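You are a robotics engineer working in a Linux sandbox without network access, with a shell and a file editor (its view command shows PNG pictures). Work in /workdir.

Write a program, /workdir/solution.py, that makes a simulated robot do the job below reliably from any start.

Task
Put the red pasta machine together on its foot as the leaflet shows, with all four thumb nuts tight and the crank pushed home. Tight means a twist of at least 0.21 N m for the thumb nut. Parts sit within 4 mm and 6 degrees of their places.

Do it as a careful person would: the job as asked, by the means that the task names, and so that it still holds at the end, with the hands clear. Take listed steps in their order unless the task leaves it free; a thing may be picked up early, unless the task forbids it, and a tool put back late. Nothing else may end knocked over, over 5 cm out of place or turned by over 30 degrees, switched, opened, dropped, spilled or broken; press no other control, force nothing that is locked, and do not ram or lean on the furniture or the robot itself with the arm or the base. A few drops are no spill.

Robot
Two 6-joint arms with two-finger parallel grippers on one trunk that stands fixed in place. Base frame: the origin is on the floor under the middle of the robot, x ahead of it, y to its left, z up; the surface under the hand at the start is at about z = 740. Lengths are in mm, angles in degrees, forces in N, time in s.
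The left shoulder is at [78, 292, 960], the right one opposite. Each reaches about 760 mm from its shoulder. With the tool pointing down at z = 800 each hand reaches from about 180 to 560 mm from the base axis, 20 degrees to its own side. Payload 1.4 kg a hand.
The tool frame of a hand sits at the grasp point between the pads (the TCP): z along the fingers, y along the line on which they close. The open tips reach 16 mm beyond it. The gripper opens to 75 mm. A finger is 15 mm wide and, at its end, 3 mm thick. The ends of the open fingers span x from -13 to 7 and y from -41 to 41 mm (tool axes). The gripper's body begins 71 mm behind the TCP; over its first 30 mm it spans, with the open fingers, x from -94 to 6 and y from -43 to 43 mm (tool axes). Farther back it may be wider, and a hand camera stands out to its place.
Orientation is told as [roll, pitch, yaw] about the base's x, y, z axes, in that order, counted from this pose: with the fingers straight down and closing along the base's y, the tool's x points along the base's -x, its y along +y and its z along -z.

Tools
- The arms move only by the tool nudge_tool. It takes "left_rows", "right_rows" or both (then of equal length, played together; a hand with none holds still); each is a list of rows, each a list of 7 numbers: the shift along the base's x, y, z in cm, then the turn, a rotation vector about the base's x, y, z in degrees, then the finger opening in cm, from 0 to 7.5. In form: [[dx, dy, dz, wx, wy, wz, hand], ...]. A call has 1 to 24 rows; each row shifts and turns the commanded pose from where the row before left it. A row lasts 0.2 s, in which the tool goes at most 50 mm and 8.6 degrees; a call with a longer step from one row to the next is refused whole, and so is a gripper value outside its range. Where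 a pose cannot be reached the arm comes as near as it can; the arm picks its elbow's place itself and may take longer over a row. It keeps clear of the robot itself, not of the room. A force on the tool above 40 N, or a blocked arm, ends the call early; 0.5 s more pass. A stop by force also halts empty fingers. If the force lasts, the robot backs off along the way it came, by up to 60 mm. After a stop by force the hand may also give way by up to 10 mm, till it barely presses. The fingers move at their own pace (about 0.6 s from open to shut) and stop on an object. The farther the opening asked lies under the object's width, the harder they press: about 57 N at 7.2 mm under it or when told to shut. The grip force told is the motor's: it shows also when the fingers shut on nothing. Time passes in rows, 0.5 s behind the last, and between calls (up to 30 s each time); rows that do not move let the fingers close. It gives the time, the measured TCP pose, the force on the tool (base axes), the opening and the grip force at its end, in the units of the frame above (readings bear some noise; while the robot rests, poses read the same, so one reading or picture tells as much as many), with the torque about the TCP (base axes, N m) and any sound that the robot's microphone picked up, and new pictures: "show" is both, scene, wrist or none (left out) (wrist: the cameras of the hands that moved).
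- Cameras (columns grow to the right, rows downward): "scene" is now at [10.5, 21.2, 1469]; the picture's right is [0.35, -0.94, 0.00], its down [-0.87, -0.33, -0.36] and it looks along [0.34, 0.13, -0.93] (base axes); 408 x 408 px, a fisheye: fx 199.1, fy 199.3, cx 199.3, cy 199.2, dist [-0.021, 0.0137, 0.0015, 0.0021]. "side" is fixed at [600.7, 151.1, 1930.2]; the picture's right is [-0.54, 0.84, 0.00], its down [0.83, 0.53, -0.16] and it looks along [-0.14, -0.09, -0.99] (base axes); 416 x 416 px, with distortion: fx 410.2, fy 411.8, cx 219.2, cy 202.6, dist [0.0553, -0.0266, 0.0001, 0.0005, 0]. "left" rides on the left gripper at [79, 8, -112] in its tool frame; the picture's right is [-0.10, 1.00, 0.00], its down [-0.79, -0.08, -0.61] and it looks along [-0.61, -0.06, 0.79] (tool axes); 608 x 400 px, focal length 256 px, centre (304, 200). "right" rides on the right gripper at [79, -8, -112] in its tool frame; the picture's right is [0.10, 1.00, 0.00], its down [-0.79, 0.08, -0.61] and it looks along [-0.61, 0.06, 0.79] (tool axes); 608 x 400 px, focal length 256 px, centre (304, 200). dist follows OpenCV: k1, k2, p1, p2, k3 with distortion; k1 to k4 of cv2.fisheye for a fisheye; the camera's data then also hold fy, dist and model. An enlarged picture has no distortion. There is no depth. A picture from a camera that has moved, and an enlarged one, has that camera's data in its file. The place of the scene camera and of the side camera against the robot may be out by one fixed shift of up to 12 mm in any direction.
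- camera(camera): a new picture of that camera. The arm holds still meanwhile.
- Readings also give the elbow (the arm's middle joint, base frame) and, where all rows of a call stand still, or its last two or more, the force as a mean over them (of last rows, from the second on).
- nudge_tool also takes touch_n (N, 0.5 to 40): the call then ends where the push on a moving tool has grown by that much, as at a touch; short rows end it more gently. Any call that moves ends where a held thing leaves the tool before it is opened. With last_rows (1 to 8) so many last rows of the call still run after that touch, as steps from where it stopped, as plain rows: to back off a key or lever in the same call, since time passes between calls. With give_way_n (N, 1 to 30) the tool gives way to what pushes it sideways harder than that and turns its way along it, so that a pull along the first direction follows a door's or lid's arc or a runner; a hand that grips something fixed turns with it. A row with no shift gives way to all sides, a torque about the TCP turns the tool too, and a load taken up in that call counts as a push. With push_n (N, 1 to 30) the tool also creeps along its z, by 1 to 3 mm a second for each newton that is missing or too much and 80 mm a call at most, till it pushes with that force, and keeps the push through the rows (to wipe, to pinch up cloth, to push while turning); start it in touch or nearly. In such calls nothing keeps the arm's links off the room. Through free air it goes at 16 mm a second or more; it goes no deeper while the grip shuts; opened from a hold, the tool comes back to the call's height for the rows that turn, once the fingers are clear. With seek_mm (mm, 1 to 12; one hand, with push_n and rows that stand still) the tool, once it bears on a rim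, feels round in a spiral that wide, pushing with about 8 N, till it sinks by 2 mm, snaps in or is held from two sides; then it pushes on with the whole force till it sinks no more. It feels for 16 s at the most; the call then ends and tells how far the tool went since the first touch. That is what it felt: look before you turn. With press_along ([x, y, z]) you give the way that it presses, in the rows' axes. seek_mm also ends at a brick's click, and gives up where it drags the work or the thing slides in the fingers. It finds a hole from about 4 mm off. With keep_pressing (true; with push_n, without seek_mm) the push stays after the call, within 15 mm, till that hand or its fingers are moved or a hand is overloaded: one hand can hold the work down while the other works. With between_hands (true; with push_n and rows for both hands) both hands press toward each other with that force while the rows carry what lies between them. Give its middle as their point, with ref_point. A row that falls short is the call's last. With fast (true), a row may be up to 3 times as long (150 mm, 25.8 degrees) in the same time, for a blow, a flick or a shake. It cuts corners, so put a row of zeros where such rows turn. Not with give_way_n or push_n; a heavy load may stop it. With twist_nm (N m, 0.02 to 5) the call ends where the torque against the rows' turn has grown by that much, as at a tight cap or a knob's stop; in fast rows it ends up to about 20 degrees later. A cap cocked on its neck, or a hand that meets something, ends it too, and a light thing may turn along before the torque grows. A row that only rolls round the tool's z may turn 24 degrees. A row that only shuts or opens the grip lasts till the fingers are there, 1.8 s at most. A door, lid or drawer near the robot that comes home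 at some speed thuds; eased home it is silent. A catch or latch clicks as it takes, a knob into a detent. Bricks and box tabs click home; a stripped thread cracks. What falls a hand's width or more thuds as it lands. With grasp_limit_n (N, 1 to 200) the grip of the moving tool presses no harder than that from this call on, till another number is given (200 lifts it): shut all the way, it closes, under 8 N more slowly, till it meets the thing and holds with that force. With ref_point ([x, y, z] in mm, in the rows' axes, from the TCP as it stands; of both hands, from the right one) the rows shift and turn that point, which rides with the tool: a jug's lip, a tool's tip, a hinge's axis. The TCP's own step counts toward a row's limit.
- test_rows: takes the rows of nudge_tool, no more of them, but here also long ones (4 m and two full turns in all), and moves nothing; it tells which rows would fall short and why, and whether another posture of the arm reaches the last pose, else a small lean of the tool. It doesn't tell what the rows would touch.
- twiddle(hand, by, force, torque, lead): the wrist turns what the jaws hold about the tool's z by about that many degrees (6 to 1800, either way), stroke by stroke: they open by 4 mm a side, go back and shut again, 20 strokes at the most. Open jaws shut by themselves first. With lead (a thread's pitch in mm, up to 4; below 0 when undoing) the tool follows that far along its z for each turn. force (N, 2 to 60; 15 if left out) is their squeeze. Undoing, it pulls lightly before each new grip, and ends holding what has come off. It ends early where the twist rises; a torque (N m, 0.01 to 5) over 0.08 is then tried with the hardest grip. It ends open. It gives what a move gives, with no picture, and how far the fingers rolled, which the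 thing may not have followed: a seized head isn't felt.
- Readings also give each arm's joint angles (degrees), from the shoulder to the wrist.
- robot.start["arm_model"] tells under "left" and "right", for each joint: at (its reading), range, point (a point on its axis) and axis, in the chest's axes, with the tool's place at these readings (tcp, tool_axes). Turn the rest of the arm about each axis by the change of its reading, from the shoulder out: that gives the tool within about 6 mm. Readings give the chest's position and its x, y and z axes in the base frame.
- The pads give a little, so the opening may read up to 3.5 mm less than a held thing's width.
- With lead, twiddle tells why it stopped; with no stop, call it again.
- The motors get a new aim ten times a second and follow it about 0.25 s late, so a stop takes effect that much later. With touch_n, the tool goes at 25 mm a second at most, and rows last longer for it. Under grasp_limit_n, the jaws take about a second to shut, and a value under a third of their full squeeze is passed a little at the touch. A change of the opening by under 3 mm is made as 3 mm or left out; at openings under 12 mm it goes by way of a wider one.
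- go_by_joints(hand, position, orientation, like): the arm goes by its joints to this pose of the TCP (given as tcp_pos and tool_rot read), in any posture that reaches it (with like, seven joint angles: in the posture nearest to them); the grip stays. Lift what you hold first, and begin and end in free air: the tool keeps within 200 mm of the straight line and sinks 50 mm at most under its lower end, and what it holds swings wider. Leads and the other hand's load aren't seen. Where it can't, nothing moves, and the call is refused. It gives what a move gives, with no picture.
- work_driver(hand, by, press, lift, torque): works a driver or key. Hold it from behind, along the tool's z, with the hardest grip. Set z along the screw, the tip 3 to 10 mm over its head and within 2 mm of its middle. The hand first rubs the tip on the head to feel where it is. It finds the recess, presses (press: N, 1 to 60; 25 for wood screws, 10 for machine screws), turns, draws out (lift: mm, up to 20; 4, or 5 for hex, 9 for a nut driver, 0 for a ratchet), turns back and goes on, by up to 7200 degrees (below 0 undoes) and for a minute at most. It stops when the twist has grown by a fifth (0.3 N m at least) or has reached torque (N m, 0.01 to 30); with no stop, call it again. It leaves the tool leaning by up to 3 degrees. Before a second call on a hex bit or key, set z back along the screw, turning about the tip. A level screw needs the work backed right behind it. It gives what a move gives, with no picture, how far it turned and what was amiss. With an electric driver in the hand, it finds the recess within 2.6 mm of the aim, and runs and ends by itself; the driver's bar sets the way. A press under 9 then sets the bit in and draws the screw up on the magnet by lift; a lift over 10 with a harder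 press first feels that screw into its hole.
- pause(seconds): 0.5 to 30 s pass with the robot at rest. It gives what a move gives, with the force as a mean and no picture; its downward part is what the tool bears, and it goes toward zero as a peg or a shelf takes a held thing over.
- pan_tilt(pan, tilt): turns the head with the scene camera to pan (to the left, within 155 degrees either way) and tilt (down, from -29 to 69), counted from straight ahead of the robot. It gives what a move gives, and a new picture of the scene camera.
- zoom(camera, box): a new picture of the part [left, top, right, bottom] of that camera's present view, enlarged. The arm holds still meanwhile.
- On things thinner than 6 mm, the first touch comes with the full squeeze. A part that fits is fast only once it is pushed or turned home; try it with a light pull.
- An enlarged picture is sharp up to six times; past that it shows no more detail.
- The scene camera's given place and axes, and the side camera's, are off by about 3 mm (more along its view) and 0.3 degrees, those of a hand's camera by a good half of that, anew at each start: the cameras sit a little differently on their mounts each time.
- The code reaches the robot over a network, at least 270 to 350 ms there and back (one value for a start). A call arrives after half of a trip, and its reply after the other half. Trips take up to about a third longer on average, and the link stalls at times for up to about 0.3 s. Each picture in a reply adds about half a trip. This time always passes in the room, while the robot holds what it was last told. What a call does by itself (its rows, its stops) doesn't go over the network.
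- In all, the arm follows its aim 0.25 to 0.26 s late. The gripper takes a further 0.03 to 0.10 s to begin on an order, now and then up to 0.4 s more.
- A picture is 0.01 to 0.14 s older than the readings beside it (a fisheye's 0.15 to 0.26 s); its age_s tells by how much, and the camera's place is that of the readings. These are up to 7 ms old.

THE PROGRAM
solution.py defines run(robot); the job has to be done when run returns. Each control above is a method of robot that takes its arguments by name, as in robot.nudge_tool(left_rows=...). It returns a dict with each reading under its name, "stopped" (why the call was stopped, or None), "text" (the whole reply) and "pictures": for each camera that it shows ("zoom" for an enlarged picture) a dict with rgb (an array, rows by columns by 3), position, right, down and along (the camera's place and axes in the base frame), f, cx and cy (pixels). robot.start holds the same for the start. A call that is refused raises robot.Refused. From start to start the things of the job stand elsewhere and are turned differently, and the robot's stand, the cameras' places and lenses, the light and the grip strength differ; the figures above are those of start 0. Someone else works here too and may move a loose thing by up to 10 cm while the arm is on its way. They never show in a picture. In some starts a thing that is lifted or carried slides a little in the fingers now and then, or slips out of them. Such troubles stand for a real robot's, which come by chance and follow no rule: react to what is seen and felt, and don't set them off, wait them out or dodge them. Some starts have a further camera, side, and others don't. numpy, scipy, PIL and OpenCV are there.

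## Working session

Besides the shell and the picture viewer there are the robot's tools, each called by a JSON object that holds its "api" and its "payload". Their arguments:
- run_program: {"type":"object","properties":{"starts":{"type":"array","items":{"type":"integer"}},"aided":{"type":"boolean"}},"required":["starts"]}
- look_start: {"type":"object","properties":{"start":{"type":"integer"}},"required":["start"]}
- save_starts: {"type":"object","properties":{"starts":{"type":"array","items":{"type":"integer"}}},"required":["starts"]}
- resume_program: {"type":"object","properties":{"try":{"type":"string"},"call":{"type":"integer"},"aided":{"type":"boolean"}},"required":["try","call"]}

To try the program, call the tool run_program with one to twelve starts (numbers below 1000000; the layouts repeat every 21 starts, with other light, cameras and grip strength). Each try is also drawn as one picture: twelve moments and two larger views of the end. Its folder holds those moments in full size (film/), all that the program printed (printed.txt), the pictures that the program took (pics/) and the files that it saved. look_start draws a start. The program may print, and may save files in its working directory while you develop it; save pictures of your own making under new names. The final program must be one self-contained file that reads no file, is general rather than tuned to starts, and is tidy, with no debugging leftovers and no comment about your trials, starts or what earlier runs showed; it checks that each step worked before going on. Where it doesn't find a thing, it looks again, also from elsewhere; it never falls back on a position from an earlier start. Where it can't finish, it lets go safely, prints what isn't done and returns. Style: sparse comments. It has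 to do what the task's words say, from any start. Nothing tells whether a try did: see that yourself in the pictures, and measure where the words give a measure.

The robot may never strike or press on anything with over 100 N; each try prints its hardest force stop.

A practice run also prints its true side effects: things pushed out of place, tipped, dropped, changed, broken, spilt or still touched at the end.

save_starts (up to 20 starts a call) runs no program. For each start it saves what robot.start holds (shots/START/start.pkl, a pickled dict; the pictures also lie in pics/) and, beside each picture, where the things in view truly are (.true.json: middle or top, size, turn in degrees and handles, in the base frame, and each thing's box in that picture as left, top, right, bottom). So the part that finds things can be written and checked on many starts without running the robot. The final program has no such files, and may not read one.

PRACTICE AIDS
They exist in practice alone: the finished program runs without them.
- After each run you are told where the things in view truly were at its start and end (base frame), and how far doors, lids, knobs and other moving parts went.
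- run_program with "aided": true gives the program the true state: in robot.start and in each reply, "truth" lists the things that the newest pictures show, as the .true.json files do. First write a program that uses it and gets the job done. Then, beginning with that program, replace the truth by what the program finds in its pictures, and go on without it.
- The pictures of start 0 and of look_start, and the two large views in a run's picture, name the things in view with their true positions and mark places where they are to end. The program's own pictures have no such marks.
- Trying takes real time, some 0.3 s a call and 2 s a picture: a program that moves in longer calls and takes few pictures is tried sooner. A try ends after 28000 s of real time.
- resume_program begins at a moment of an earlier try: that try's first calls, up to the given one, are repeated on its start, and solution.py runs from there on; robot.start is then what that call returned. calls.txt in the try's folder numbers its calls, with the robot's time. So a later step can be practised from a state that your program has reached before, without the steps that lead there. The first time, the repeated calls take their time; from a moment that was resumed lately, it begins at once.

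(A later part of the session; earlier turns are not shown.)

```bash
cd /workdir && sed -n 1,330p src/g_plan.py
```

```text
# ---------------------------------------------------------------- grasps

PINCH = np.array([-1.0, 0.0, 9.0])
LENS, GAZE = np.array([79.0, 0.0, -112.0]), np.array([-0.61, 0.0, 0.79])
HANDLE = np.array([0.0, -30.0, -58.4])
X, Y, Z = EYE


def finger_balls():
    """Balls that fill a finger: centre, radius and the margin to keep."""
    balls = []
    for z in (14.5, 11.5, 8, 4, -1, -7, -14, -23, -34, -46, -58):
        far, inner, outer = (np.interp(-z, -FINGER[:, 0], FINGER[:, i]) for i in (1, 2, 3))
        r = (outer - inner) / 2
        count = int((FINGER_EDGE - far - 2 * r) / (1.6 * r + 2)) + 2
        balls += [(x, inner + r, z, r, 0.04 * (14.5 - z)) for x in np.linspace(far + r, FINGER_EDGE - r, count)]
    return np.array(balls)


FINGER_BALLS = finger_balls()
# Link, centre and radius with the margin to keep.
ARM_BALLS = np.array([(6, x, y, -77, 17) for x in np.linspace(-83, -5, 5) for y in np.linspace(-34, 34, 5)]
                     + [(6, -44, 0, z, 36) for z in (-105, -130, -155)] + [(6, -84, 0, -95, 20), (6, 85, 0, -120, 24)]
                     + [(6, x, 0, -122, 13) for x in (0, 18, 36, 54)]
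                     + [(4, 0, 0, 0, 46), (3, 70, 0, -74, 50), (3, 60, 0, -30, 48), (3, 0, 0, 0, 50), (2, 0, 0, 0, 55)]
                     + [(2, x, 0, 60, 48) for x in (40, 90, 140, 190)] + [(1, 0, 0, z, 52) for z in (80, 140, 200)], float)


def carried(places, points):
    """Points as each of an array of poses carries them."""
    return np.einsum('nij,kj->nki', places[:, :3, :3], points, optimize=True) + places[:, None, :3, 3]


def finger_centres(tools, widths):
    sides = [carried(tools, FINGER_BALLS[:, :3] * (1, s, 1)) + (s * widths / 2 * tools[:, :3, 1].T).T[:, None] for s in BOTH]
    return np.concatenate(sides, 1)


def sites(kind):
    """Where a part can be pinched: point, closing axis, width, cost, and whether that serves only to fetch it."""
    def signed(*values):
        return sorted({s * v for v in values for s in BOTH})

    def around(point, axis, width, cost, step=15, rough=False):
        return [(point, rot(axis * a) @ X, width, cost, rough) for a in range(0, 180, step)]

    if kind in FRAMES:
        return ([((x, 0, z), Y, 22, abs(x) / 12 + (z > 50), abs(x) > 35) for x in signed(0, 16, 30, 47) for z in (54, 47)]
                + [((x, 0, 31), Y, 22, 4, True) for x in signed(47)]
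                + [((0, 19, 30), X, 32 if kind == 'dial frame' else 22, 5, True), ((0, -2, 31), Z, 62, 5, False)])
    if kind == 'chute':
        return [((0, y, z), X, 52, abs(y) / 12 + z - 9, abs(y) > 45) for y in signed(0, 20, 40, 58) for z in (8, 9.5, 11)]
    if kind == 'scraper':
        return ([((0, y, z), X, 4, abs(y) / 20 + z / 3 - 3, abs(y) > 50) for y in signed(0, 20, 40, 66) for z in (10, 12)]
                + [((x, y, 7.5), Z, 15, 5, False) for x in signed(3) for y in signed(0, 40)])
    if kind == 'bearing':
        return ([((x, 0, z), Y, 14, 1.5 * (x == 0) + z / 4 - 5, False) for x in signed(0, 6.5) for z in (21, 24)]
                + [((0, 0, z), X, 23, 2, False) for z in (12, 22)] + [((0, 0, 6), Y, 14, 2, False), ((0, 0, 15), Z, 30, 4, True)])
    if kind == 'roller':
        return [s for y in signed(0, 14, 35, 62) for s in around((0, y, 0), Y, 25, abs(y) / 7, 12, abs(y) > 20)]
    if kind == 'yoke':
        return ([((x, 0, 24.5), Y, 22, abs(x) / 12, abs(x) > 35) for x in signed(0, 16, 30, 47)]
                + [((x, 0, 26.4), Z, 11, 5, False) for x in signed(14)])
    if kind == 'nut':
        return around((0, 0, 12), Z, 27.5, 0) + [((0, 0, 8.5), Z, 17, 3, True)]
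    if kind == 'hopper':
        return ([((0, y, z), Y, 3.2, 1, False) for y in signed(71.7) for z in (24, 28)]
                + [((0, y, 33), X, 58.8, 1 + abs(y) / 20, False) for y in signed(0, 25, 50)]
                + [((s * 25.2, y, 28), ry(s * 20) @ X, 2.6, 3 + abs(y) / 25, False) for s in BOTH for y in signed(0, 40)])
    return (around((0, -9, 0), Y, 20, 2, 15, True) + around(HANDLE, Y, 19.2, 1, 10) + around(HANDLE - 16 * Y, Y, 19.2, 2, 10)
            + [((0, -7.5, z), Y, 4.7, 2, True) for z in (-20, -32)])


class Grasps:
    """Tool poses in a part's frame that pinch it without touching it elsewhere."""

    def __init__(self, kind):
        rows = []
        for point, axis, width, cost, rough in sites(kind):
            first = unit(np.cross(axis, Z if abs(axis[2]) < 0.999 else Y))
            backs = (0,) if kind == 'chute' else (0, 3)
            for along, y, back in itertools.product([rot(axis * a) @ first for a in range(0, 360, 9)], (axis, -axis), backs):
                turn = np.c_[np.cross(y, along), y, along]
                rows.append((pose(turn, point - turn @ PINCH - back * along), width, cost + back / 2, rough))
        tools, widths, costs, rough = map(np.array, zip(*rows))
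        free = (SHAPES[kind].distance(finger_centres(tools, widths + 4)) > np.tile(FINGER_BALLS[:, 3], 2) + 0.3).all(1)
        near = ARM_BALLS[ARM_BALLS[:, 0] == 6]
        free &= (SHAPES[kind].distance(carried(tools, near[:, 1:4])) > near[:, 4]).all(1)
        if kind == 'scraper':
            ends = carried(np.linalg.inv(tools), np.array([(0, -83, 7), (0, 83, 7)])) - LENS
            costs = costs + 4 * ~((unit(ends) @ GAZE > 0.82) & (ends[..., 0] > -70)).any(1)
        self.tools, self.widths, self.costs, self.rough = tools[free], widths[free], costs[free], rough[free]
        self.grips, self.spans = self.tools, self.widths

    def slanted(self, shape, reached):
        """The same grips, taken at a slant: the part turns as the pads close on it."""
        angles = np.array([(a, b) for a in (0, -15, 15, -29, 29, -42, 42) for b in (0, -20, 20, -40, 40) if 0 < np.hypot(a, b) < 52])
        tools = self.tools[:, None] @ np.array([nudged(np.eye(4), (0, 0, 0, a, 0, b), PINCH) for a, b in angles])
        i, j = np.nonzero(reached(tools))
        tools, spans, caught = tools[i, j], np.full(len(i), np.inf), np.zeros((len(i), 2), bool)
        pads = np.tile((FINGER_BALLS[:, 2] < 10) & (FINGER_BALLS[:, 2] > -8), 2)
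        for extra in np.arange(44, -8, -4):
            gaps = shape.distance(finger_centres(tools, (self.widths[i] + extra).clip(0))) - np.tile(FINGER_BALLS[:, 3], 2)
            spans = np.where((gaps.min(1) > -0.3) & ((extra == 44) | (spans == self.widths[i] + extra + 4)), self.widths[i] + extra, spans)
            caught |= (pads & (gaps < -0.5)).reshape(len(i), 2, len(FINGER_BALLS)).any(2)
        good = caught.all(1) & (spans < 68)
        other, i, j = copy.copy(self), i[good], j[good]
        other.tools, other.spans, other.grips, other.widths = tools[good], spans[good], self.tools[i], self.widths[i]
        other.costs, other.rough = self.costs[i] + 2 + (norm(angles[j] * (1, 0.7), axis=1) / 13) ** 2, np.ones(len(i), bool)
        return other


def way_out(tools):
    """The steepest way up that keeps the fingers in their planes."""
    y = tools[..., :3, 1]
    return unit(UP - y * y[..., 2:] - 0.05 * tools[..., :3, 2])


def raised(tools, by):
    tools = tools.copy()
    tools[..., :3, 3] += by
    return tools


# ---------------------------------------------------------------- planning

ROOMY, HOVER, OTHER_ARM = 10.0, 45.0, 265.0
PARK = np.array([-8.0, -25, 108, 75, 90, 0])
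ALOFT = np.array([-6.0, -25, 100, 25, 90, 0])


class Target:
    """A pose to bring a part to, from so far along a direction; the hand may have to shift on from there."""

    def __init__(self, place, cost=0.0, entry=30.0, way=UP, seat=None, turned=False, onward=None):
        self.place, self.cost, self.entry, self.way = place, cost, entry, way
        self.seat, self.final, self.turned, self.onward = seat, seat is not None, turned, onward

    def gate(self):
        return shifted(self.place, (self.entry - 14) * self.way)

    def adopt(self, place, axis):
        """Takes over how a part is turned about an axis round which it looks the same."""
        turn = pose(rot(axis * (rotvec(inv(self.place) @ place) @ axis)))
        self.place, self.seat = self.place @ turn, self.seat @ turn


class Move:
    """A pinch, told in the part's frame, and where the part goes with it."""

    def __init__(self, arm, grasps, index, gap, target, cost):
        self.arm, self.gap, self.target, self.cost = arm, gap, target, cost
        self.tool, self.grip, self.rough = grasps.tools[index], grasps.grips[index], grasps.rough[index]
        self.width, self.span = grasps.widths[index], grasps.spans[index]


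Push = collections.namedtuple('Push', 'cost arm tool normal width shift')


def stroke_costs(wrist, reached):
    """The cost of a short stroke from each of the evenly turned poses along the last axis, going clockwise."""
    free, steps = reached, 0
    for k in range(1, 11):
        free = free & np.roll(reached & (np.abs(wrist - np.roll(wrist, -1, -1)) < 60), k, -1)
        steps = steps + free
    return np.where(steps >= 3, 0.6 * (10 - steps), np.inf)


class Planner:
    def __init__(self, bench, arms):
        self.bench, self.arms, self.known = bench, arms, {}

    def grasps(self, kind):
            self.known[kind] = Grasps(kind)
        return self.known[kind]

    def clearance(self, centres, radii, but=(), cap=ROOMY, table=True):
        """The least gap, up to cap, between each row of balls and the room."""
        points, radii = centres.reshape(-1, 3), np.broadcast_to(radii, centres.shape[:2]).ravel()
        above = points[:, 2] - TABLE_Z - radii
        gaps = np.minimum(cap, above + np.minimum(3, 3 * above + 2)) if table else np.full(len(points), float(cap))
        for normal, level in self.bench.walls:
            gaps = np.minimum(gaps, level - 5 - points @ normal - radii)
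        x, y, z = points.T.copy()
        for shape, place in self.bench.bodies(but) + [(TRUNK, np.eye(4))]:
            corners = apply(place, shape.corners)
            low, high, reach = corners.min(0), corners.max(0), radii + cap
            i = np.flatnonzero((z - reach < high[2]) & (y - reach < high[1]) & (y + reach > low[1]))
            i = i[(x[i] - reach[i] < high[0]) & (x[i] + reach[i] > low[0])]
            local = apply(inv(place), points[i])
            for piece in shape.pieces if len(i) else []:
                j = np.flatnonzero(np.maximum(piece.low - local, local - piece.high).max(1) < reach[i])
                gaps[i[j]] = np.minimum(gaps[i[j]], piece.distance(local[j]) - radii[i[j]])
        return gaps.reshape(centres.shape[:2]).min(1)

    def arm_clearance(self, arm, q, widths, but=(), cap=ROOMY, load=None):
        """The same for an arm in each of the postures q, its fingers at each of the widths, with a load in its hand."""
        links = arm.links(q)
        centres = [carried(links[k], ARM_BALLS[ARM_BALLS[:, 0] == k, 1:4]) for k in (6, 4, 3, 2, 1)]
        centres += [finger_centres(links[6], w + np.zeros(len(q))) for w in widths]
        radii = np.r_[ARM_BALLS[:, 4], np.tile(FINGER_BALLS[:, 3] + FINGER_BALLS[:, 4], 2 * len(widths))]
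        if load is not None:
            centres, radii = centres + [carried(links[6], load)], np.r_[radii, np.full(len(load), 2.0)]
        centres = np.concatenate(centres, 1)
        return np.minimum(self.clearance(centres, radii, but, cap), (centres[..., 1] * arm.side - radii).min(1) + OTHER_ARM)

    def route(self, arm, goal, opening):
        """The corners of a way through joint space that keeps clear of the room."""
        held = [arm.held] if arm.held else []
        load = apply(arm.in_hand, arm.held.shape.at[::len(arm.held.shape.at) // 90]) if held else None
        widths, nodes = {arm.width, max(opening, arm.width)}, [arm.q, goal]
        for q in nodes[:2]:
            tool = arm.tool(q)
            back = unit((arm.tool(PARK)[:3, 3] - tool[:3, 3]) * (1, 1, 0))
            options = [arm.joints(shifted(tool, up * UP + pull * back)) for up, pull in ((45, 0), (100, 15), (160, 70))]
            options += [q - (0, a, 0, 0, 0, 0) for a in (7, 18)] + [np.r_[q[0], PARK[1:k], q[k:]] for k in (4, 6)]
            nodes += [option for option in options if slack(option) > 2]
        nodes = np.array(nodes + [PARK])
        ends = arm.tool(nodes[:2])[:, :3, 3]
        rooms = self.arm_clearance(arm, nodes[:2], widths, held, 28, load)
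        costs = norm((nodes[:, None] - nodes) * (8, 8, 7, 6, 5, 5), axis=2) / 40 + 3
        checked = set()
        while True:
            before, way = dijkstra(costs, indices=1, return_predecessors=True)[1], [0]
            while way[-1] != 1:
                way.append(before[way[-1]])
            fresh = {tuple(sorted(edge)) for edge in zip(way, way[1:])} - checked
            if not fresh:
                return nodes[way[1:]]
            for a, b in fresh:
                path = np.array(arm.sweep(nodes[a], nodes[b], 14))
                away = norm(arm.tool(path)[:, None, :3, 3] - ends, axis=2)
                lack = (rooms - 2 + 0.25 * away).min(1).clip(None, 28) - self.arm_clearance(arm, path, widths, held, 28, load)
                costs[a, b] = costs[b, a] = costs[a, b] + 3 * lack.max().clip(0)
            checked |= fresh

    def strain(self, arm, tools, away, elbow=30, least=2.5):
        """Postures for tool poses, and how awkward they are there and a way off; inf out of reach."""
        q, off = arm.joints(tools), arm.joints(raised(tools, away))
        spare = np.minimum(slack(q), slack(off) + 1)
        with np.errstate(invalid='ignore'):
            cost = ((14 - spare).clip(0) / 3 + (50 - q[..., 2]).clip(0) / 10 + (np.abs(q[..., 4] - 90) / 50) ** 4
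                    + (np.degrees(np.arccos(-tools[..., 2, 2].clip(-1, 1))) / 36) ** 2)
            return q, np.where((spare > least) & (np.abs(q[..., 4] - 90) < 76) & (q[..., 2] > elbow), cost, np.inf)

    def unseen(self, thing, point, tools):
        """For each tool pose, whether something hides a point of a part from the hand's camera."""
        return depth_along(self.bench.bodies([thing]), point, unit(carried(tools, LENS[None])[:, 0] - point)) < 150

    def picks(self, arm, thing, place, grasps, among):
        """The cost of each of these grasps on a part at a place, and how far the fingers may stand off it."""
        tools, widths = place @ grasps.tools[among], grasps.spans[among]
        q, cost = self.strain(arm, tools, HOVER * way_out(tools))
        gaps, i = np.zeros(len(among)), np.flatnonzero(np.isfinite(cost))
        if len(i):
            room = self.arm_clearance(arm, q[i], [widths[i], widths[i] + 6], [thing], 6)
            cost[i] += np.where(room > 0.5, 5 / room.clip(0.5), np.inf)
            i = i[room > 0.5]
            gaps[i] = 3
        if len(i):
            tips = finger_centres(tools[i], np.minimum(widths[i] + 18, 75))
            wide = self.clearance(tips, np.tile(FINGER_BALLS[:, 3], 2), [thing], 3, False) > 2.5
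            gaps[i[wide]], cost[i[~wide]] = 9, cost[i[~wide]] + 2
            cost[i] += 5 * self.unseen(thing, apply(place, thing.shape.middle), raised(tools[i], 20 * UP))
            cost[i] += ((40 - q[i, 2]).clip(0) / 6) ** 2
        if len(i) and grasps.tools is not grasps.grips:
            swung = carried(tools[i] @ np.linalg.inv(grasps.grips[among[i]]), thing.shape.at[::len(thing.shape.at) // 40])
            cost[i] += 6 * (self.clearance(swung, 0, [thing], 3, False) < 2)
        return cost + grasps.costs[among], gaps

    def drops(self, arm, thing, grips, widths, costs, targets, limit=np.inf, leeway=0.0, enough=1):
        """The cost of each pair of a grip and a target; room for the hand is checked till enough cheap ones are found."""
        places, away = np.array([t.place for t in targets]), np.array([t.way * t.entry for t in targets])
        tools = places[None] @ grips[:, None]
        q, cost = self.strain(arm, tools, away, 46 - 8 * leeway, 5.5 - 1.5 * leeway)
        postures = [q]
        if targets[0].final:
            cost = cost + (6 * (tools[..., 2, :3] @ GAZE + 0.5).clip(0)) ** 2
        if targets[0].turned:
            cost = cost + stroke_costs(q[..., 5], np.isfinite(cost))
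        if targets[0].onward is not None:
            q, more = self.strain(arm, raised(tools, np.array([t.onward for t in targets])), HOVER * UP, 35, 4 - leeway)
            postures, cost = postures + [q], cost + more / 4
        cost = (cost + costs[:, None] + [t.cost for t in targets]).ravel()
        order, total = np.argsort(cost)[:8000], np.full(len(cost), np.inf)
        for start in range(0, len(order), 200):
            i = order[start:start + 200]
            i = i[cost[i] + 0.8 < min(limit, np.sort(total)[:enough][-1])]
            if not len(i):
                break
            width = widths[i // len(targets)]
            room = leeway + np.min([self.arm_clearance(arm, q.reshape(-1, 6)[i], [width, width + 5], [thing], 6) for q in postures], 0)
            total[i] = cost[i] + np.where(room > 0.3, 5 / room.clip(0.3), np.inf)
        return np.where(total < limit, total, np.inf).reshape(len(grips), -1)

    def best_target(self, arm, targets, leeway=2.0):
        """The best of the targets for the part in a hand, if it can reach any."""
        if not targets:
            return None
        costs = self.drops(arm, arm.held, inv(arm.in_hand)[None], np.array([arm.width + 2]), np.zeros(1), targets, leeway=leeway)
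        return targets[np.argmin(costs)] if np.isfinite(costs).any() else None

    def pickable(self, thing, grasps, place):
        """Per arm, the grasps that it can take on a part at a place: indices, costs and finger gaps."""
        among, options = np.flatnonzero((place @ grasps.tools)[:, 2, 2] < -0.1), {}
        for arm in self.arms:
            cost, gaps = self.picks(arm, thing, place, grasps, among)
            cost += thing.shunned(arm, grasps.tools[among])
            i = np.argsort(cost)[:np.isfinite(cost).sum()]
            if len(i):
                options[arm] = among[i], cost[i], gaps[i]
        return options

    def hardship(self, thing, place):
        """How hard a part at a place will be to pinch once the machine stands."""
        self.bench.fixtures['machine'] = Thing('machine', self.bench.foot.place)
        options = self.pickable(thing, self.grasps(thing.kind), place)
        del self.bench.fixtures['machine']
        return min((costs[0] for _, costs, _ in options.values()), default=np.inf)

    def best_move(self, thing, grasps, options, targets, most=2000):
        best = None
        for arm, (among, costs, gaps) in options.items():
            i = np.flatnonzero(~(grasps.rough[among] & targets[0].final))[:most]
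            if len(i):
                total = self.drops(arm, thing, grasps.grips[among[i]], grasps.widths[among[i]], costs[i], targets,
                                   best.cost if best else np.inf)
```

```bash
cd /workdir && sed -n 330,570p src/g_plan.py; cat src/c_parts.py
```

```text
                                   best.cost if best else np.inf)
                g, t = np.unravel_index(np.argmin(total), total.shape)
                if np.isfinite(total[g, t]):
                    best = Move(arm, grasps, among[i[g]], gaps[i[g]], targets[t], total[g, t])
        return best

    def spots(self, thing, rests, count=140):
        """Free places on the table's near part to set a part down at."""
        shape, yaws = thing.shape, range(0, 360, 30)
        turned = np.array([self.bench.rested(shape, rz(a) @ r, np.zeros(3)) for r in rests for a in yaws])
        grid = np.mgrid[280:500:25, -500:501:25, :1].reshape(3, -1).T
        places = np.concatenate([raised(turned, at) for at in grid[self.bench.on_table(grid, 35)]])
        points = carried(places, shape.at[::len(shape.at) // 40])
        room = np.where(self.bench.on_table(points, 15).all(1), self.clearance(points, 0, [thing], 45, False), 0)
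        room[(self.bench.floor(points) > TABLE_Z).any(1)] = 0
        room = np.minimum(room, self.bench.foot.shape.distance(apply(inv(self.bench.foot.place), points)).min(1) / 1.6)
        places, room = places[room > 14], room[room > 14]
        chosen = np.argsort(-room - 35 * RANDOM.random(len(room)))
        return [Target(places[i], 60 / room[i]) for i in chosen[:count * 4]]

    def finishing_costs(self, thing, goals, spots):
        """What it would cost to take a part from each spot to its goal, going by reach alone at the spot."""
        grasps, places = self.grasps(thing.kind), np.array([s.place for s in spots])
        best = np.full(len(spots), np.inf)
        for arm in self.arms:
            among = np.flatnonzero(~grasps.rough)
            costs = self.drops(arm, thing, grasps.tools[among], grasps.widths[among], grasps.costs[among], goals, 30, 0, 1000).min(1)
            i = np.argsort(costs)[:min(np.isfinite(costs).sum(), 150)]
            if len(i):
                tools = places[:, None] @ grasps.tools[among[i]]
                low = carried(tools.reshape(-1, 4, 4), LOWEST)[..., 2].min(1).reshape(tools.shape[:2]) < TABLE_Z + 0.7
                best = np.minimum(best, (self.strain(arm, tools, HOVER * UP)[1] + costs[i] + np.where(low, np.inf, 0)).min(1))
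        return best

    def waystations(self, thing, goals):
        """Spots to set a part down at, each with what it would still cost from there."""
        nearest = nearest_rest(thing)
        spots = self.spots(thing, [RESTS[thing.kind][0]] + [nearest] * (nearest is not RESTS[thing.kind][0]))
        left = self.finishing_costs(thing, goals, spots) if spots else np.array([])
        good = np.array([s.place for s, cost in zip(spots, left) if np.isfinite(cost)])
        for spot, cost in zip(spots, left):
            if np.isinf(cost):
                apart = (3 - np.einsum('nij,ij->n', good[:, :3, :3], spot.place[:3, :3])
                         + norm(good[:, :3, 3] - spot.place[:3, 3], axis=1) / 150).min() if len(good) else 0
                cost = 25 + 3 * apart
            spot.cost += cost
        return spots

    def stroke(self, nut):
        """The arm and the tool poses of the longest stroke that turns a nut clockwise on its stud."""
        best = (0, None, None)
        for arm, tilt in itertools.product(self.arms, range(-54, 55, 9)):
            turns = [rz(a) @ ry(tilt) @ DOWN for a in range(0, -720, -6)]
            tools = np.array([pose(turn, apply(nut.place, (0, 0, 12)) - turn @ PINCH) for turn in turns])
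            q, cost = self.strain(arm, tools, -10 * UP, 40, 8)
            free = np.isfinite(cost)
            if free.any():
                free[free] = self.arm_clearance(arm, q[free], [28, 48], [nut], 6) > 0.5
            first = 0
            for i in np.flatnonzero(free):
                first = first if i and free[i - 1] and np.abs(q[i] - q[i - 1]).max() < 25 else i
                start = max(first, i - 32)
                worth = (i - start) / (1 + cost[start:i + 1].mean() / 12)
                best = max(best, (worth, arm, tools[start:i + 1]), key=lambda b: b[0])
        if not best[0]:
            raise Trouble('the nut cannot be turned')
        return best[1:]

    def pushing_grip(self, crank, seat):
        """The arm and the grip on the crank's hub with which it is best pushed in."""
        grasps, push, best = self.grasps('crank'), np.r_[seat[:3, 1], 0, 0, 0], (np.inf, None, None)
        among = np.flatnonzero(norm(carried(grasps.tools, PINCH[None])[:, 0, ::2], axis=1) < 4)
        for arm in self.arms:
            costs = self.picks(arm, crank, seat, grasps, among)[0] / 3 + crank.shunned(arm, grasps.tools[among])
            for i in np.flatnonzero(np.isfinite(costs)):
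                q = arm.joints(seat @ grasps.tools[among[i]])
                cost = costs[i] + 100 * np.abs(torques(arm.side, q, seat[:3, 3], push)[3:]).max() + (16 - slack(q)).clip(0)
                best = min(best, (cost, arm, grasps.tools[among[i]]), key=lambda b: b[0])
        if best[1] is None:
            raise Trouble('the crank cannot be pushed')
        return best[1:]

    def plan(self, thing, goals, aside=False):
        """The next move for a part: to its goal or, where that is out of reach or awkward, to a better place."""
        grasps = self.grasps(thing.kind)
        options = self.pickable(thing, grasps, thing.place)
        direct = None if aside else self.best_move(thing, grasps, options, goals)
        if direct and direct.cost < 13 + 6 * (thing.moves + (thing.kind == 'crank')):
            return direct
        moves, tiers = [direct], [(grasps, options)]
        if min((costs[0] for _, costs, _ in options.values()), default=np.inf) > 14 and thing.kind not in ROUND:
            grasps = grasps.slanted(thing.shape, lambda tools: self.within_reach(thing.place @ tools))
            tiers.append((grasps, self.pickable(thing, grasps, thing.place)))
        spots = any(options for _, options in tiers) and self.waystations(thing, goals)
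        moves += [self.best_move(thing, grasps, options, spots, 120) for grasps, options in tiers if spots]
        return min(filter(None, moves), key=lambda move: move.cost + move.target.final * (3 - 6 * thing.moves), default=None)

    def within_reach(self, tools):
        low = carried(tools.reshape(-1, 4, 4), LOWEST)[..., 2].min(1).reshape(tools.shape[:-2]) < TABLE_Z
        return ~low & np.any([np.isfinite(self.strain(arm, tools, HOVER * UP)[1]) for arm in self.arms], 0)

    def drag(self, thing):
        """The cost of sliding a part to where it can be pinched, and the first push on the way there."""
        place, queue, visited = thing.place, [(0.0, 0.0, np.zeros(3), None, False)], []
        while queue and len(visited) < 24:
            _, cost, shift, first, there = queue.pop(int(np.argmin([entry[0] for entry in queue])))
            if there:
                return cost, first
            if any(norm(shift - other) < 14 for other in visited):
                continue
            visited.append(shift)
            thing.place = shifted(place, shift)
            hardship = self.hardship(thing, thing.place) if first else np.inf
            if np.isfinite(hardship):
                queue.append((0.4 * (cost + 1.5 * hardship) - 6, cost + 1.5 * hardship, shift, first, True))
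            for push in [p for a in range(0, 360, 15) for p in self.pushes(thing, rz(a) @ X, self.arms)] if hardship > 12 else []:
                (x, y, _), total = thing.middle() + push.shift, cost + push.cost + 3
                behind, beside, _ = apply(inv(self.bench.foot.place), (x, y, 0))
                remote = max(np.hypot(x - 60, abs(y) - 300) - 590, 0) / 4 + max(190 - abs(beside), 0) / 4 * (behind > 0)
                queue.append((0.4 * total + remote, total, shift + push.shift, first or push, False))
            thing.place = place
        return min([(cost, first) for _, cost, _, first, there in queue if there], key=lambda r: r[0], default=(np.inf, None))

    def pushes(self, thing, way, arms, like=None):
        """The best pushes of a part along a way, one for each arm and length; a given tool pose is best kept."""
        points, heading = apply(thing.place, thing.shape.at), rz(np.degrees(np.arctan2(way[1], way[0])))
        track = points[::len(points) // 60] + PUSH_LENGTHS[:, None, None] * way
        lane = np.where(self.bench.on_table(track, 20).all(1), self.clearance(track, 0, [thing], 25, False), -np.inf)
        lengths, found = PUSH_LENGTHS[np.cumprod(lane > min(3, lane[0] - 1)) > 0], []
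        points, normals = points[np.abs((points - thing.middle()) @ heading[:, 1]) < 2], PUSH_NORMALS @ heading.T
        tools = raised(pose(heading) @ PUSH_TOOLS, points[np.argmin(normals @ points.T, 1)])
        costs = PUSH_COSTS if like is None else PUSH_COSTS + 5 * norm(tools[:, :3, :3] - like[:3, :3], axis=(1, 2))
        for arm in arms if len(lengths) > 1 else []:
            i, worst, room = np.arange(len(tools)), np.zeros(len(tools)), np.full(len(tools), 8.0)
            for far, spare in zip(lengths, lane):
                q, strain = self.strain(arm, raised(tools[i], far * way - 5 * (not far) * normals[i]), 38 * UP, 25, 2)
                worst[i] = np.maximum(worst[i], strain)
                chosen = np.argsort((costs + worst + 50 / room ** 2)[i])[:min(np.isfinite(strain).sum(), 150 if far else 1200)]
                i, q = i[chosen], q[chosen]
                if len(i):
                    room[i] = np.minimum(room[i], 2 + self.arm_clearance(arm, q, [PUSH_WIDTHS[i]], [thing] * bool(far), 6))
                    i = i[room[i] > 1]
                if not len(i):
                    break
                if far:
                    total = (costs * (0.6 + far / 100) + worst + 50 / room ** 2)[i] + 20 / max(spare, 2)
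                    total += 5 * self.unseen(thing, thing.middle(), raised(tools[i], 25 * UP))
                    k = i[np.argmin(total)]
                    found.append(Push(total.min(), arm, tools[k], normals[k], PUSH_WIDTHS[k], far * way))
        return found


def push_poses():
    """Tool poses that touch the origin to push it along x: with the back of the shut fingers, or with both as a fork."""
    backs = [(ry(-12) @ rz(-90 * s) @ DOWN, (x, s * np.interp(-z, -FINGER[:, 0], FINGER[:, 3]), z), 0, cost)
             for s in BOTH for x, z, cost in ((1.5, 12, 12), (-1, 9, 5), (-4, 4, 2), (-7, -2, 0))]
    forks = [(rz(180) @ DOWN, (FINGER_EDGE, 0, 8), 14, 1), (ry(-42) @ DOWN, (-13, 0, 8), 14, 1),
             (ry(-90) @ DOWN, (-1, 0, 16), 14, 3), (rx(180) @ ry(-90) @ DOWN, (1, 0, 16), 14, 3)]
    rows = []
    for (square, contact, width, cost), slope, yaw in itertools.product(
            backs + forks, (14, 17, 20, 23, 26, 30, *range(35, 100, 7)), (0, -13, 13)):
        for swing in range(-24, 25, 8) if width else range(-63, 64, 9):
            face = rz(yaw) @ ry(90 - slope)
            turn, skew = face @ rx(swing) @ square, abs(yaw) / 5 + (swing / 12) ** 2 * bool(width)
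            rows.append((pose(turn, -turn @ contact), face[:, 0], width,
                         cost + skew + (max(36 - slope, 0) / 7) ** 2 + max(slope - 70, 0) / 7))
    return map(np.array, zip(*rows))


PUSH_TOOLS, PUSH_NORMALS, PUSH_WIDTHS, PUSH_COSTS = push_poses()
PUSH_LENGTHS = np.array([0, 15, 30, 50, 70, 95, 120.0])
RANDOM = np.random.default_rng(1)
# The corners of the hand that can be lowest.
LOWEST = np.array([(6, 0, 16), (-6, 0, 16), (-25, 0, -5), (-65, 0, -38), (-100, 0, -62), (110, 0, -105)], float)


# ---------------------------------------------------------------- the leaflet's steps

# Per part: how far from its seat it meets narrow places, with how much it feels along x and y at each,
# and how closely it has to be aimed at the first.
GATES = {'dial frame': ({STUD_TOP: (1, 1)}, (1.2, 1.2, 1, 2, 2, 1.5)), 'crank frame': ({STUD_TOP: (1, 1)}, (1.2, 1.2, 1, 2, 2, 1.5)),
         'chute': ({62: (0.4, 1), 4: (1, 0.4)}, (2, 1.0, 1, 2.5, 3, 1.2)),
         'scraper': ({22: (1, 0.4), 12: (0.5, 1)}, (1.1, 1.2, 1, 0.7, 4, 0.5)),
         'bearing': ({10: (1, 1)}, (1.0, 1.0, 1, 2.5, 2.5, 1.5)),
         'roller': ({18: (1, 0.6), 6.4: (0.4, 1)}, (1.3, 1.0, 1, 1.5, 8, 0.8)),
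         'yoke': ({41.5: (1, 1)}, (1.2, 1.2, 1, 2, 2, 1.5)), 'nut': ({9.5: (1, 1)}, (0.8, 0.8, 1, 2.5, 2.5, 20)),
         'hopper': ({9: (1, 1)}, (1.3, 1.3, 1, 1.5, 3, 0.9)), 'crank': ({21.4: (1, 1)}, (1.2, 1, 1.2, 2, 10, 2))}


ROUND = {'nut': Z, 'roller': Y, 'crank': Y}


def misfit(thing, seat):
    """How far a part is from its seat; 1 is as far as may be."""
    off = offset(inv(seat) @ thing.place, np.eye(4))
    off[3:] *= 1 - ROUND.get(thing.kind, 0)
    return max(norm(thing.middle() - apply(seat, thing.shape.middle)) / 3.2, norm(off[3:]) / 5)


def lead_ins(kind):
    """Ways into a close fit, told at its gate: the pose to land in, then stages of pose, sideways wrench and rows.

    Held askew, the part dips a corner in, and is pushed along till the walls line it up."""
    def dipped(turn, corner, at):
        return pose(turn, at - turn @ corner)

    ways = []
    for a, b in itertools.product(BOTH, BOTH) if kind == 'bearing' else ():
        first = dipped(ry(4.5 * a) @ rx(-6.5 * b), (11.5 * a, 7 * b, 0), (9.9 * a, 5.4 * b, -1.3))
        push = np.array([2.4 * a, 2.4 * b, 0, 0, 0, 0])
        ways.append((first, [(shifted(first, (2 * a, 2 * b, -2.5)), push, 9), (pose(EYE, -5 * UP), push / 2, 5)]))
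    for a in BOTH if kind == 'scraper' else ():
        first, push = dipped(ry(22 * a), (2 * a, 0, 0), (0, 0, -0.5)), np.array([2.0 * a, 0, 0, 0, 0, 0])
        ways.append((first, [(shifted(first, (1.5 * a, 0, -3)), push, 7), (pose(EYE, (0.5 * a, 0, -5)), push / 2, 8)]))
    return ways


def goals_for(kind, seat):
    """The poses in which a part sits right, or from which it drops or swings into its seat."""
    entry = max(GATES[kind][0]) + 14
    if kind == 'crank':
        turned = {a: seat @ pose(ry(a)) for a in range(-110, 111, 10)}
        return [Target(place, abs(a) / 14, entry, -seat[:3, 1], place,
                       onward=apply(turned[np.clip(a, -30, 30)], HANDLE) - apply(place, HANDLE)) for a, place in turned.items()]
    turns = [rz(a) for a in range(0, 360, 15 if kind == 'nut' else PERIOD.get(kind, 360))]
    if kind == 'roller':
        turns = [turn @ ry(a) for turn in turns for a in range(-60, 61, 12)]
    drops = {'chute': (0, 2, 4, 6), 'roller': (0, 6, 12)}.get(kind, (0,))
    return [Target(seat @ pose(turn, drop * UP), drop / 3, entry - drop, UP, seat @ pose(turn), kind == 'nut')
            for turn in turns for drop in drops]


STEPS = [[('dial frame', (0, STUD_Y, 0), 0), ('crank frame', (0, -STUD_Y, 0), 180)],
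         [('chute', (0, 0, 0), 0)],
         [('scraper', (a * ROLLER_X, 0, 40), 0) for a in (1, -1)],
         [('bearing', (a * ROLLER_X, b * STUD_Y, 52), 0) for a in (1, -1) for b in BOTH],
         [('roller', (a * ROLLER_X, 0, 68.1), 0) for a in (1, -1)],
         [('yoke', (0, b * STUD_Y, FRAME_TOP), 0) for b in BOTH],
         [('nut', (a * STUD_X, b * STUD_Y, YOKE_TOP), 0) for a in (1, -1) for b in BOTH],
         [('hopper', (0, 0, YOKE_TOP - 8.2), 0)],
         [('crank', (0, -110, 30), 0)]]


# ---------------------------------------------------------------- the machine

STUD_X, STUD_Y, STUD_TOP = 43.0, 87.0, 103.5
STUD = [(0, 3), (STUD_TOP - 2, 3), (STUD_TOP, 2)]
FRAME_TOP, YOKE_TOP, ROLLER_X, FOOT_HEIGHT = 62.0, 94.0, 13.5, 48.0
BOTH = (-1, 1)


def foot_shape():
    pieces = [box((-60, 60), (-102, 102), (-8, 0), PALE), box((-85, 85), (-105, 105), (-FOOT_HEIGHT, -8), WOOD)]
    for a in BOTH:
        pieces.append(box((a * 27, a * 30.7), (-55.4, 55.4), (0, 4), PALE))
        for b in BOTH:
            pieces += [lathe((a * STUD_X, b * STUD_Y, 0), STUD, 2, PALE),
                       lathe((a * 73.3, b * 80, 0), [(-8, 3.9), (-5.4, 3.9)], 2, PALE)]
    return Shape(pieces)


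def frame_shape(boss_radius, boss_material):
    lines = loop(ring((0, 23, 30), 5.4, 1), (0, 1, 0)) if boss_material == MIRROR else []
    for s in BOTH:
        a, b, c, d = s * 1.4, s * 25.6, s * 10.75, s * 16.25
        rim = [(c, -11), (c, -7.6), (a, -7.6), (a, 7.6), (b, 7.6), (b, -7.6), (d, -7.6), (d, -11)]
        lines += loop([(*p, FRAME_TOP) for p in rim], UP, False) + loop(ring((s * STUD_X, 0, FRAME_TOP), 3.6, 2), UP)
        lines += loop([(c, -11, FRAME_TOP), (c, -11, 40), (d, -11, 40), (d, -11, FRAME_TOP)], (0, -1, 0), False)
    return Shape([box((-55, 55), (-11, 11), (0, FRAME_TOP), RED),
                  lathe((0, 0, 30), [(11, boss_radius), (23, boss_radius)], 1, boss_material)], lines)


def yoke_shape():
    pieces = [box((-55, 55), (-11, 11), (21, 31.8), RED), lathe((0, 0, 0), [(31.8, 3), (38, 3), (41, 1.6)], 2, PALE)]
    pieces += [box((s * 26.7, s * 55), (-11, 11), (0, 21), RED) for s in BOTH]
    return Shape(pieces, [e for s in BOTH for e in loop(ring((s * STUD_X, 0, 31.8), 4, 2), UP)])


def bearing_shape():
    pieces = [box((-11.5, 11.5), (-7, 7), (0, 11.2), BRASS)]
    for s in BOTH:
        prong = [(5.55, 11.2), (11.5, 11.2), (11.5, 30), (7.55, 30), (5.55, 26.8)]
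        for outline in (prong, [(5.55, 11.2), (5.55, 14.5), (2.2, 11.2)]):
            pieces.append(prism([(s * x, z) for x, z in outline], (-7, 7), 1, BRASS))
    return Shape(pieces, step=1.2)


def hopper_shape():
    pieces, lines = [], []
    for s in BOTH:
        pieces += [prism([(s * 16.4, 0), (s * 13.6, 0), (s * 26.6, 35.6), (s * 29.4, 35.6)], (-70.1, 70.1), 1, PALE),
                   prism([(16.4, 0), (-16.4, 0), (-29.4, 35.6), (29.4, 35.6)], (s * 70.1, s * 73.3), 1, PALE),
                   box((-11.1, 11.1), (s * 73.3, s * 97.4), (8.1, 11.3), PALE)]
        lines += loop(ring((0, s * STUD_Y, 11.3), 3.85, 2), UP)
    return Shape(pieces, lines)


def crank_shape():
    return Shape([lathe((0, 0, 0), [(0, 4), (20.4, 4), (21.4, 3)], 1, PALE),
                  lathe((0, 0, 0), [(-14, 9), (-13, 10), (-1, 10), (0, 9)], 1, PALE),
                  box((-5.6, 5.6), (-9.9, -5.2), (-63, -8), PALE),
                  lathe((0, 0, -58.4), [(-9.9, 6.6), (-12.9, 9.6), (-59.6, 9.6), (-64.6, 5.6)], 1, WOOD)], step=1.5)


def rack_shape():
    cleats = [box((x + a * gap, x + a * (gap + 4)), (b * 44, b * 56), (8, 12.5), WOOD)
              for x, gap in ((71.3, 2.6), (34, 2.6), (-13.6, 12), (-66.4, 12)) for a in BOTH for b in BOTH]
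    return Shape([box((-90, 90), (-100, 100), (0, 8), WOOD)] + cleats, step=4)


SHAPES = {
    'leaflet': Shape([prism([(0, 0), (152, 264), (156, 264), (156, 0)], (-211.5, 211.5), 1, PALE)], step=6),
    'rack': rack_shape(),
    'machine': Shape([box((-57, 57), (-101, 101), (0, 112), RED)], step=50),
    'foot': foot_shape(),
    'stud': Shape([lathe((0, 0, -YOKE_TOP), [(YOKE_TOP - 4, 3)] + STUD[1:], 2, PALE)], step=0.6),
    'dial frame': frame_shape(16, BLACK),
    'crank frame': frame_shape(11, MIRROR),
    'chute': Shape([prism([(-26, 0), (26, 0), (26, 35.5), (-26, 10)], (-74.5, 74.5), 1, PALE)]),
    'scraper': Shape([box((-2, 2), (-83, 83), (0, 11.2), BLUE), box((-2, 2), (-73, 73), (11.2, 15), BLUE)], step=1.5),
    'bearing': bearing_shape(),
    'roller': Shape([lathe((0, 0, 0), [(-h, r), (h, r)], 1, PALE, 32) for h, r in ((74, 12.5), (93, 4.9))]),
    'yoke': yoke_shape(),
    'nut': Shape([lathe((0, 0, 0), [(4.7, 14), (17, 14)], 2, BLACK, 12), lathe((0, 0, 0), [(0, 8), (4.7, 8)], 2, BRASS)],
                 loop(ring((0, 0, 17), 3.3, 2), UP), step=1.2),
    'hopper': hopper_shape(),
    'crank': crank_shape(),
}


# ---------------------------------------------------------------- the gripper

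# Along a finger: z, the x of its sloping edge, and how far its inner and outer face lie from the pad's plane.
FINGER = np.array([(16, -6, 0, 2.8), (-5, -25, 0.7, 7.3), (-38, -65, 1.9, 18.5), (-64, -94, 2.8, 28)])
FINGER_EDGE = 6.0
FINGERS = {s: Shape([Piece([(x, s * y, z) for z, far, *faces in pair for x in (FINGER_EDGE, far) for y in faces], BLACK)
                     for pair in zip(FINGER, FINGER[1:])], step=1.5) for s in BOTH}
TRUNK = Shape([box((-110, 112), (-460, 460), (820, 900), BLACK), box((-50, 50), (-50, 50), (900, 1550), BLACK)], step=200)
RAIL = Shape([box((-94, 7), (-46, 46), (-90, -62), BLACK)], step=20)


class Thing:
    def __init__(self, kind, place):
        self.become(kind, place)
        self.fitted = self.upset = self.unproven = False
        self.evidence, self.moves, self.failures = np.zeros((2, 2)), 0, []

    def become(self, kind, place):
        self.kind, self.place, self.shape = kind, place, SHAPES[kind]

    def body(self):
        return self.shape, self.place

    def shunned(self, arm, grips):
        """An extra cost for grips like those that have failed."""
        return sum(4.0 * (hand is arm) * (norm(grips[:, :3, 3] - grip[:3, 3], axis=1) < 10)
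                   * (grips[:, :3, 2] @ grip[:3, 2] > 0.96) for hand, grip in self.failures)

    def middle(self):
        return apply(self.place, self.shape.middle)
```

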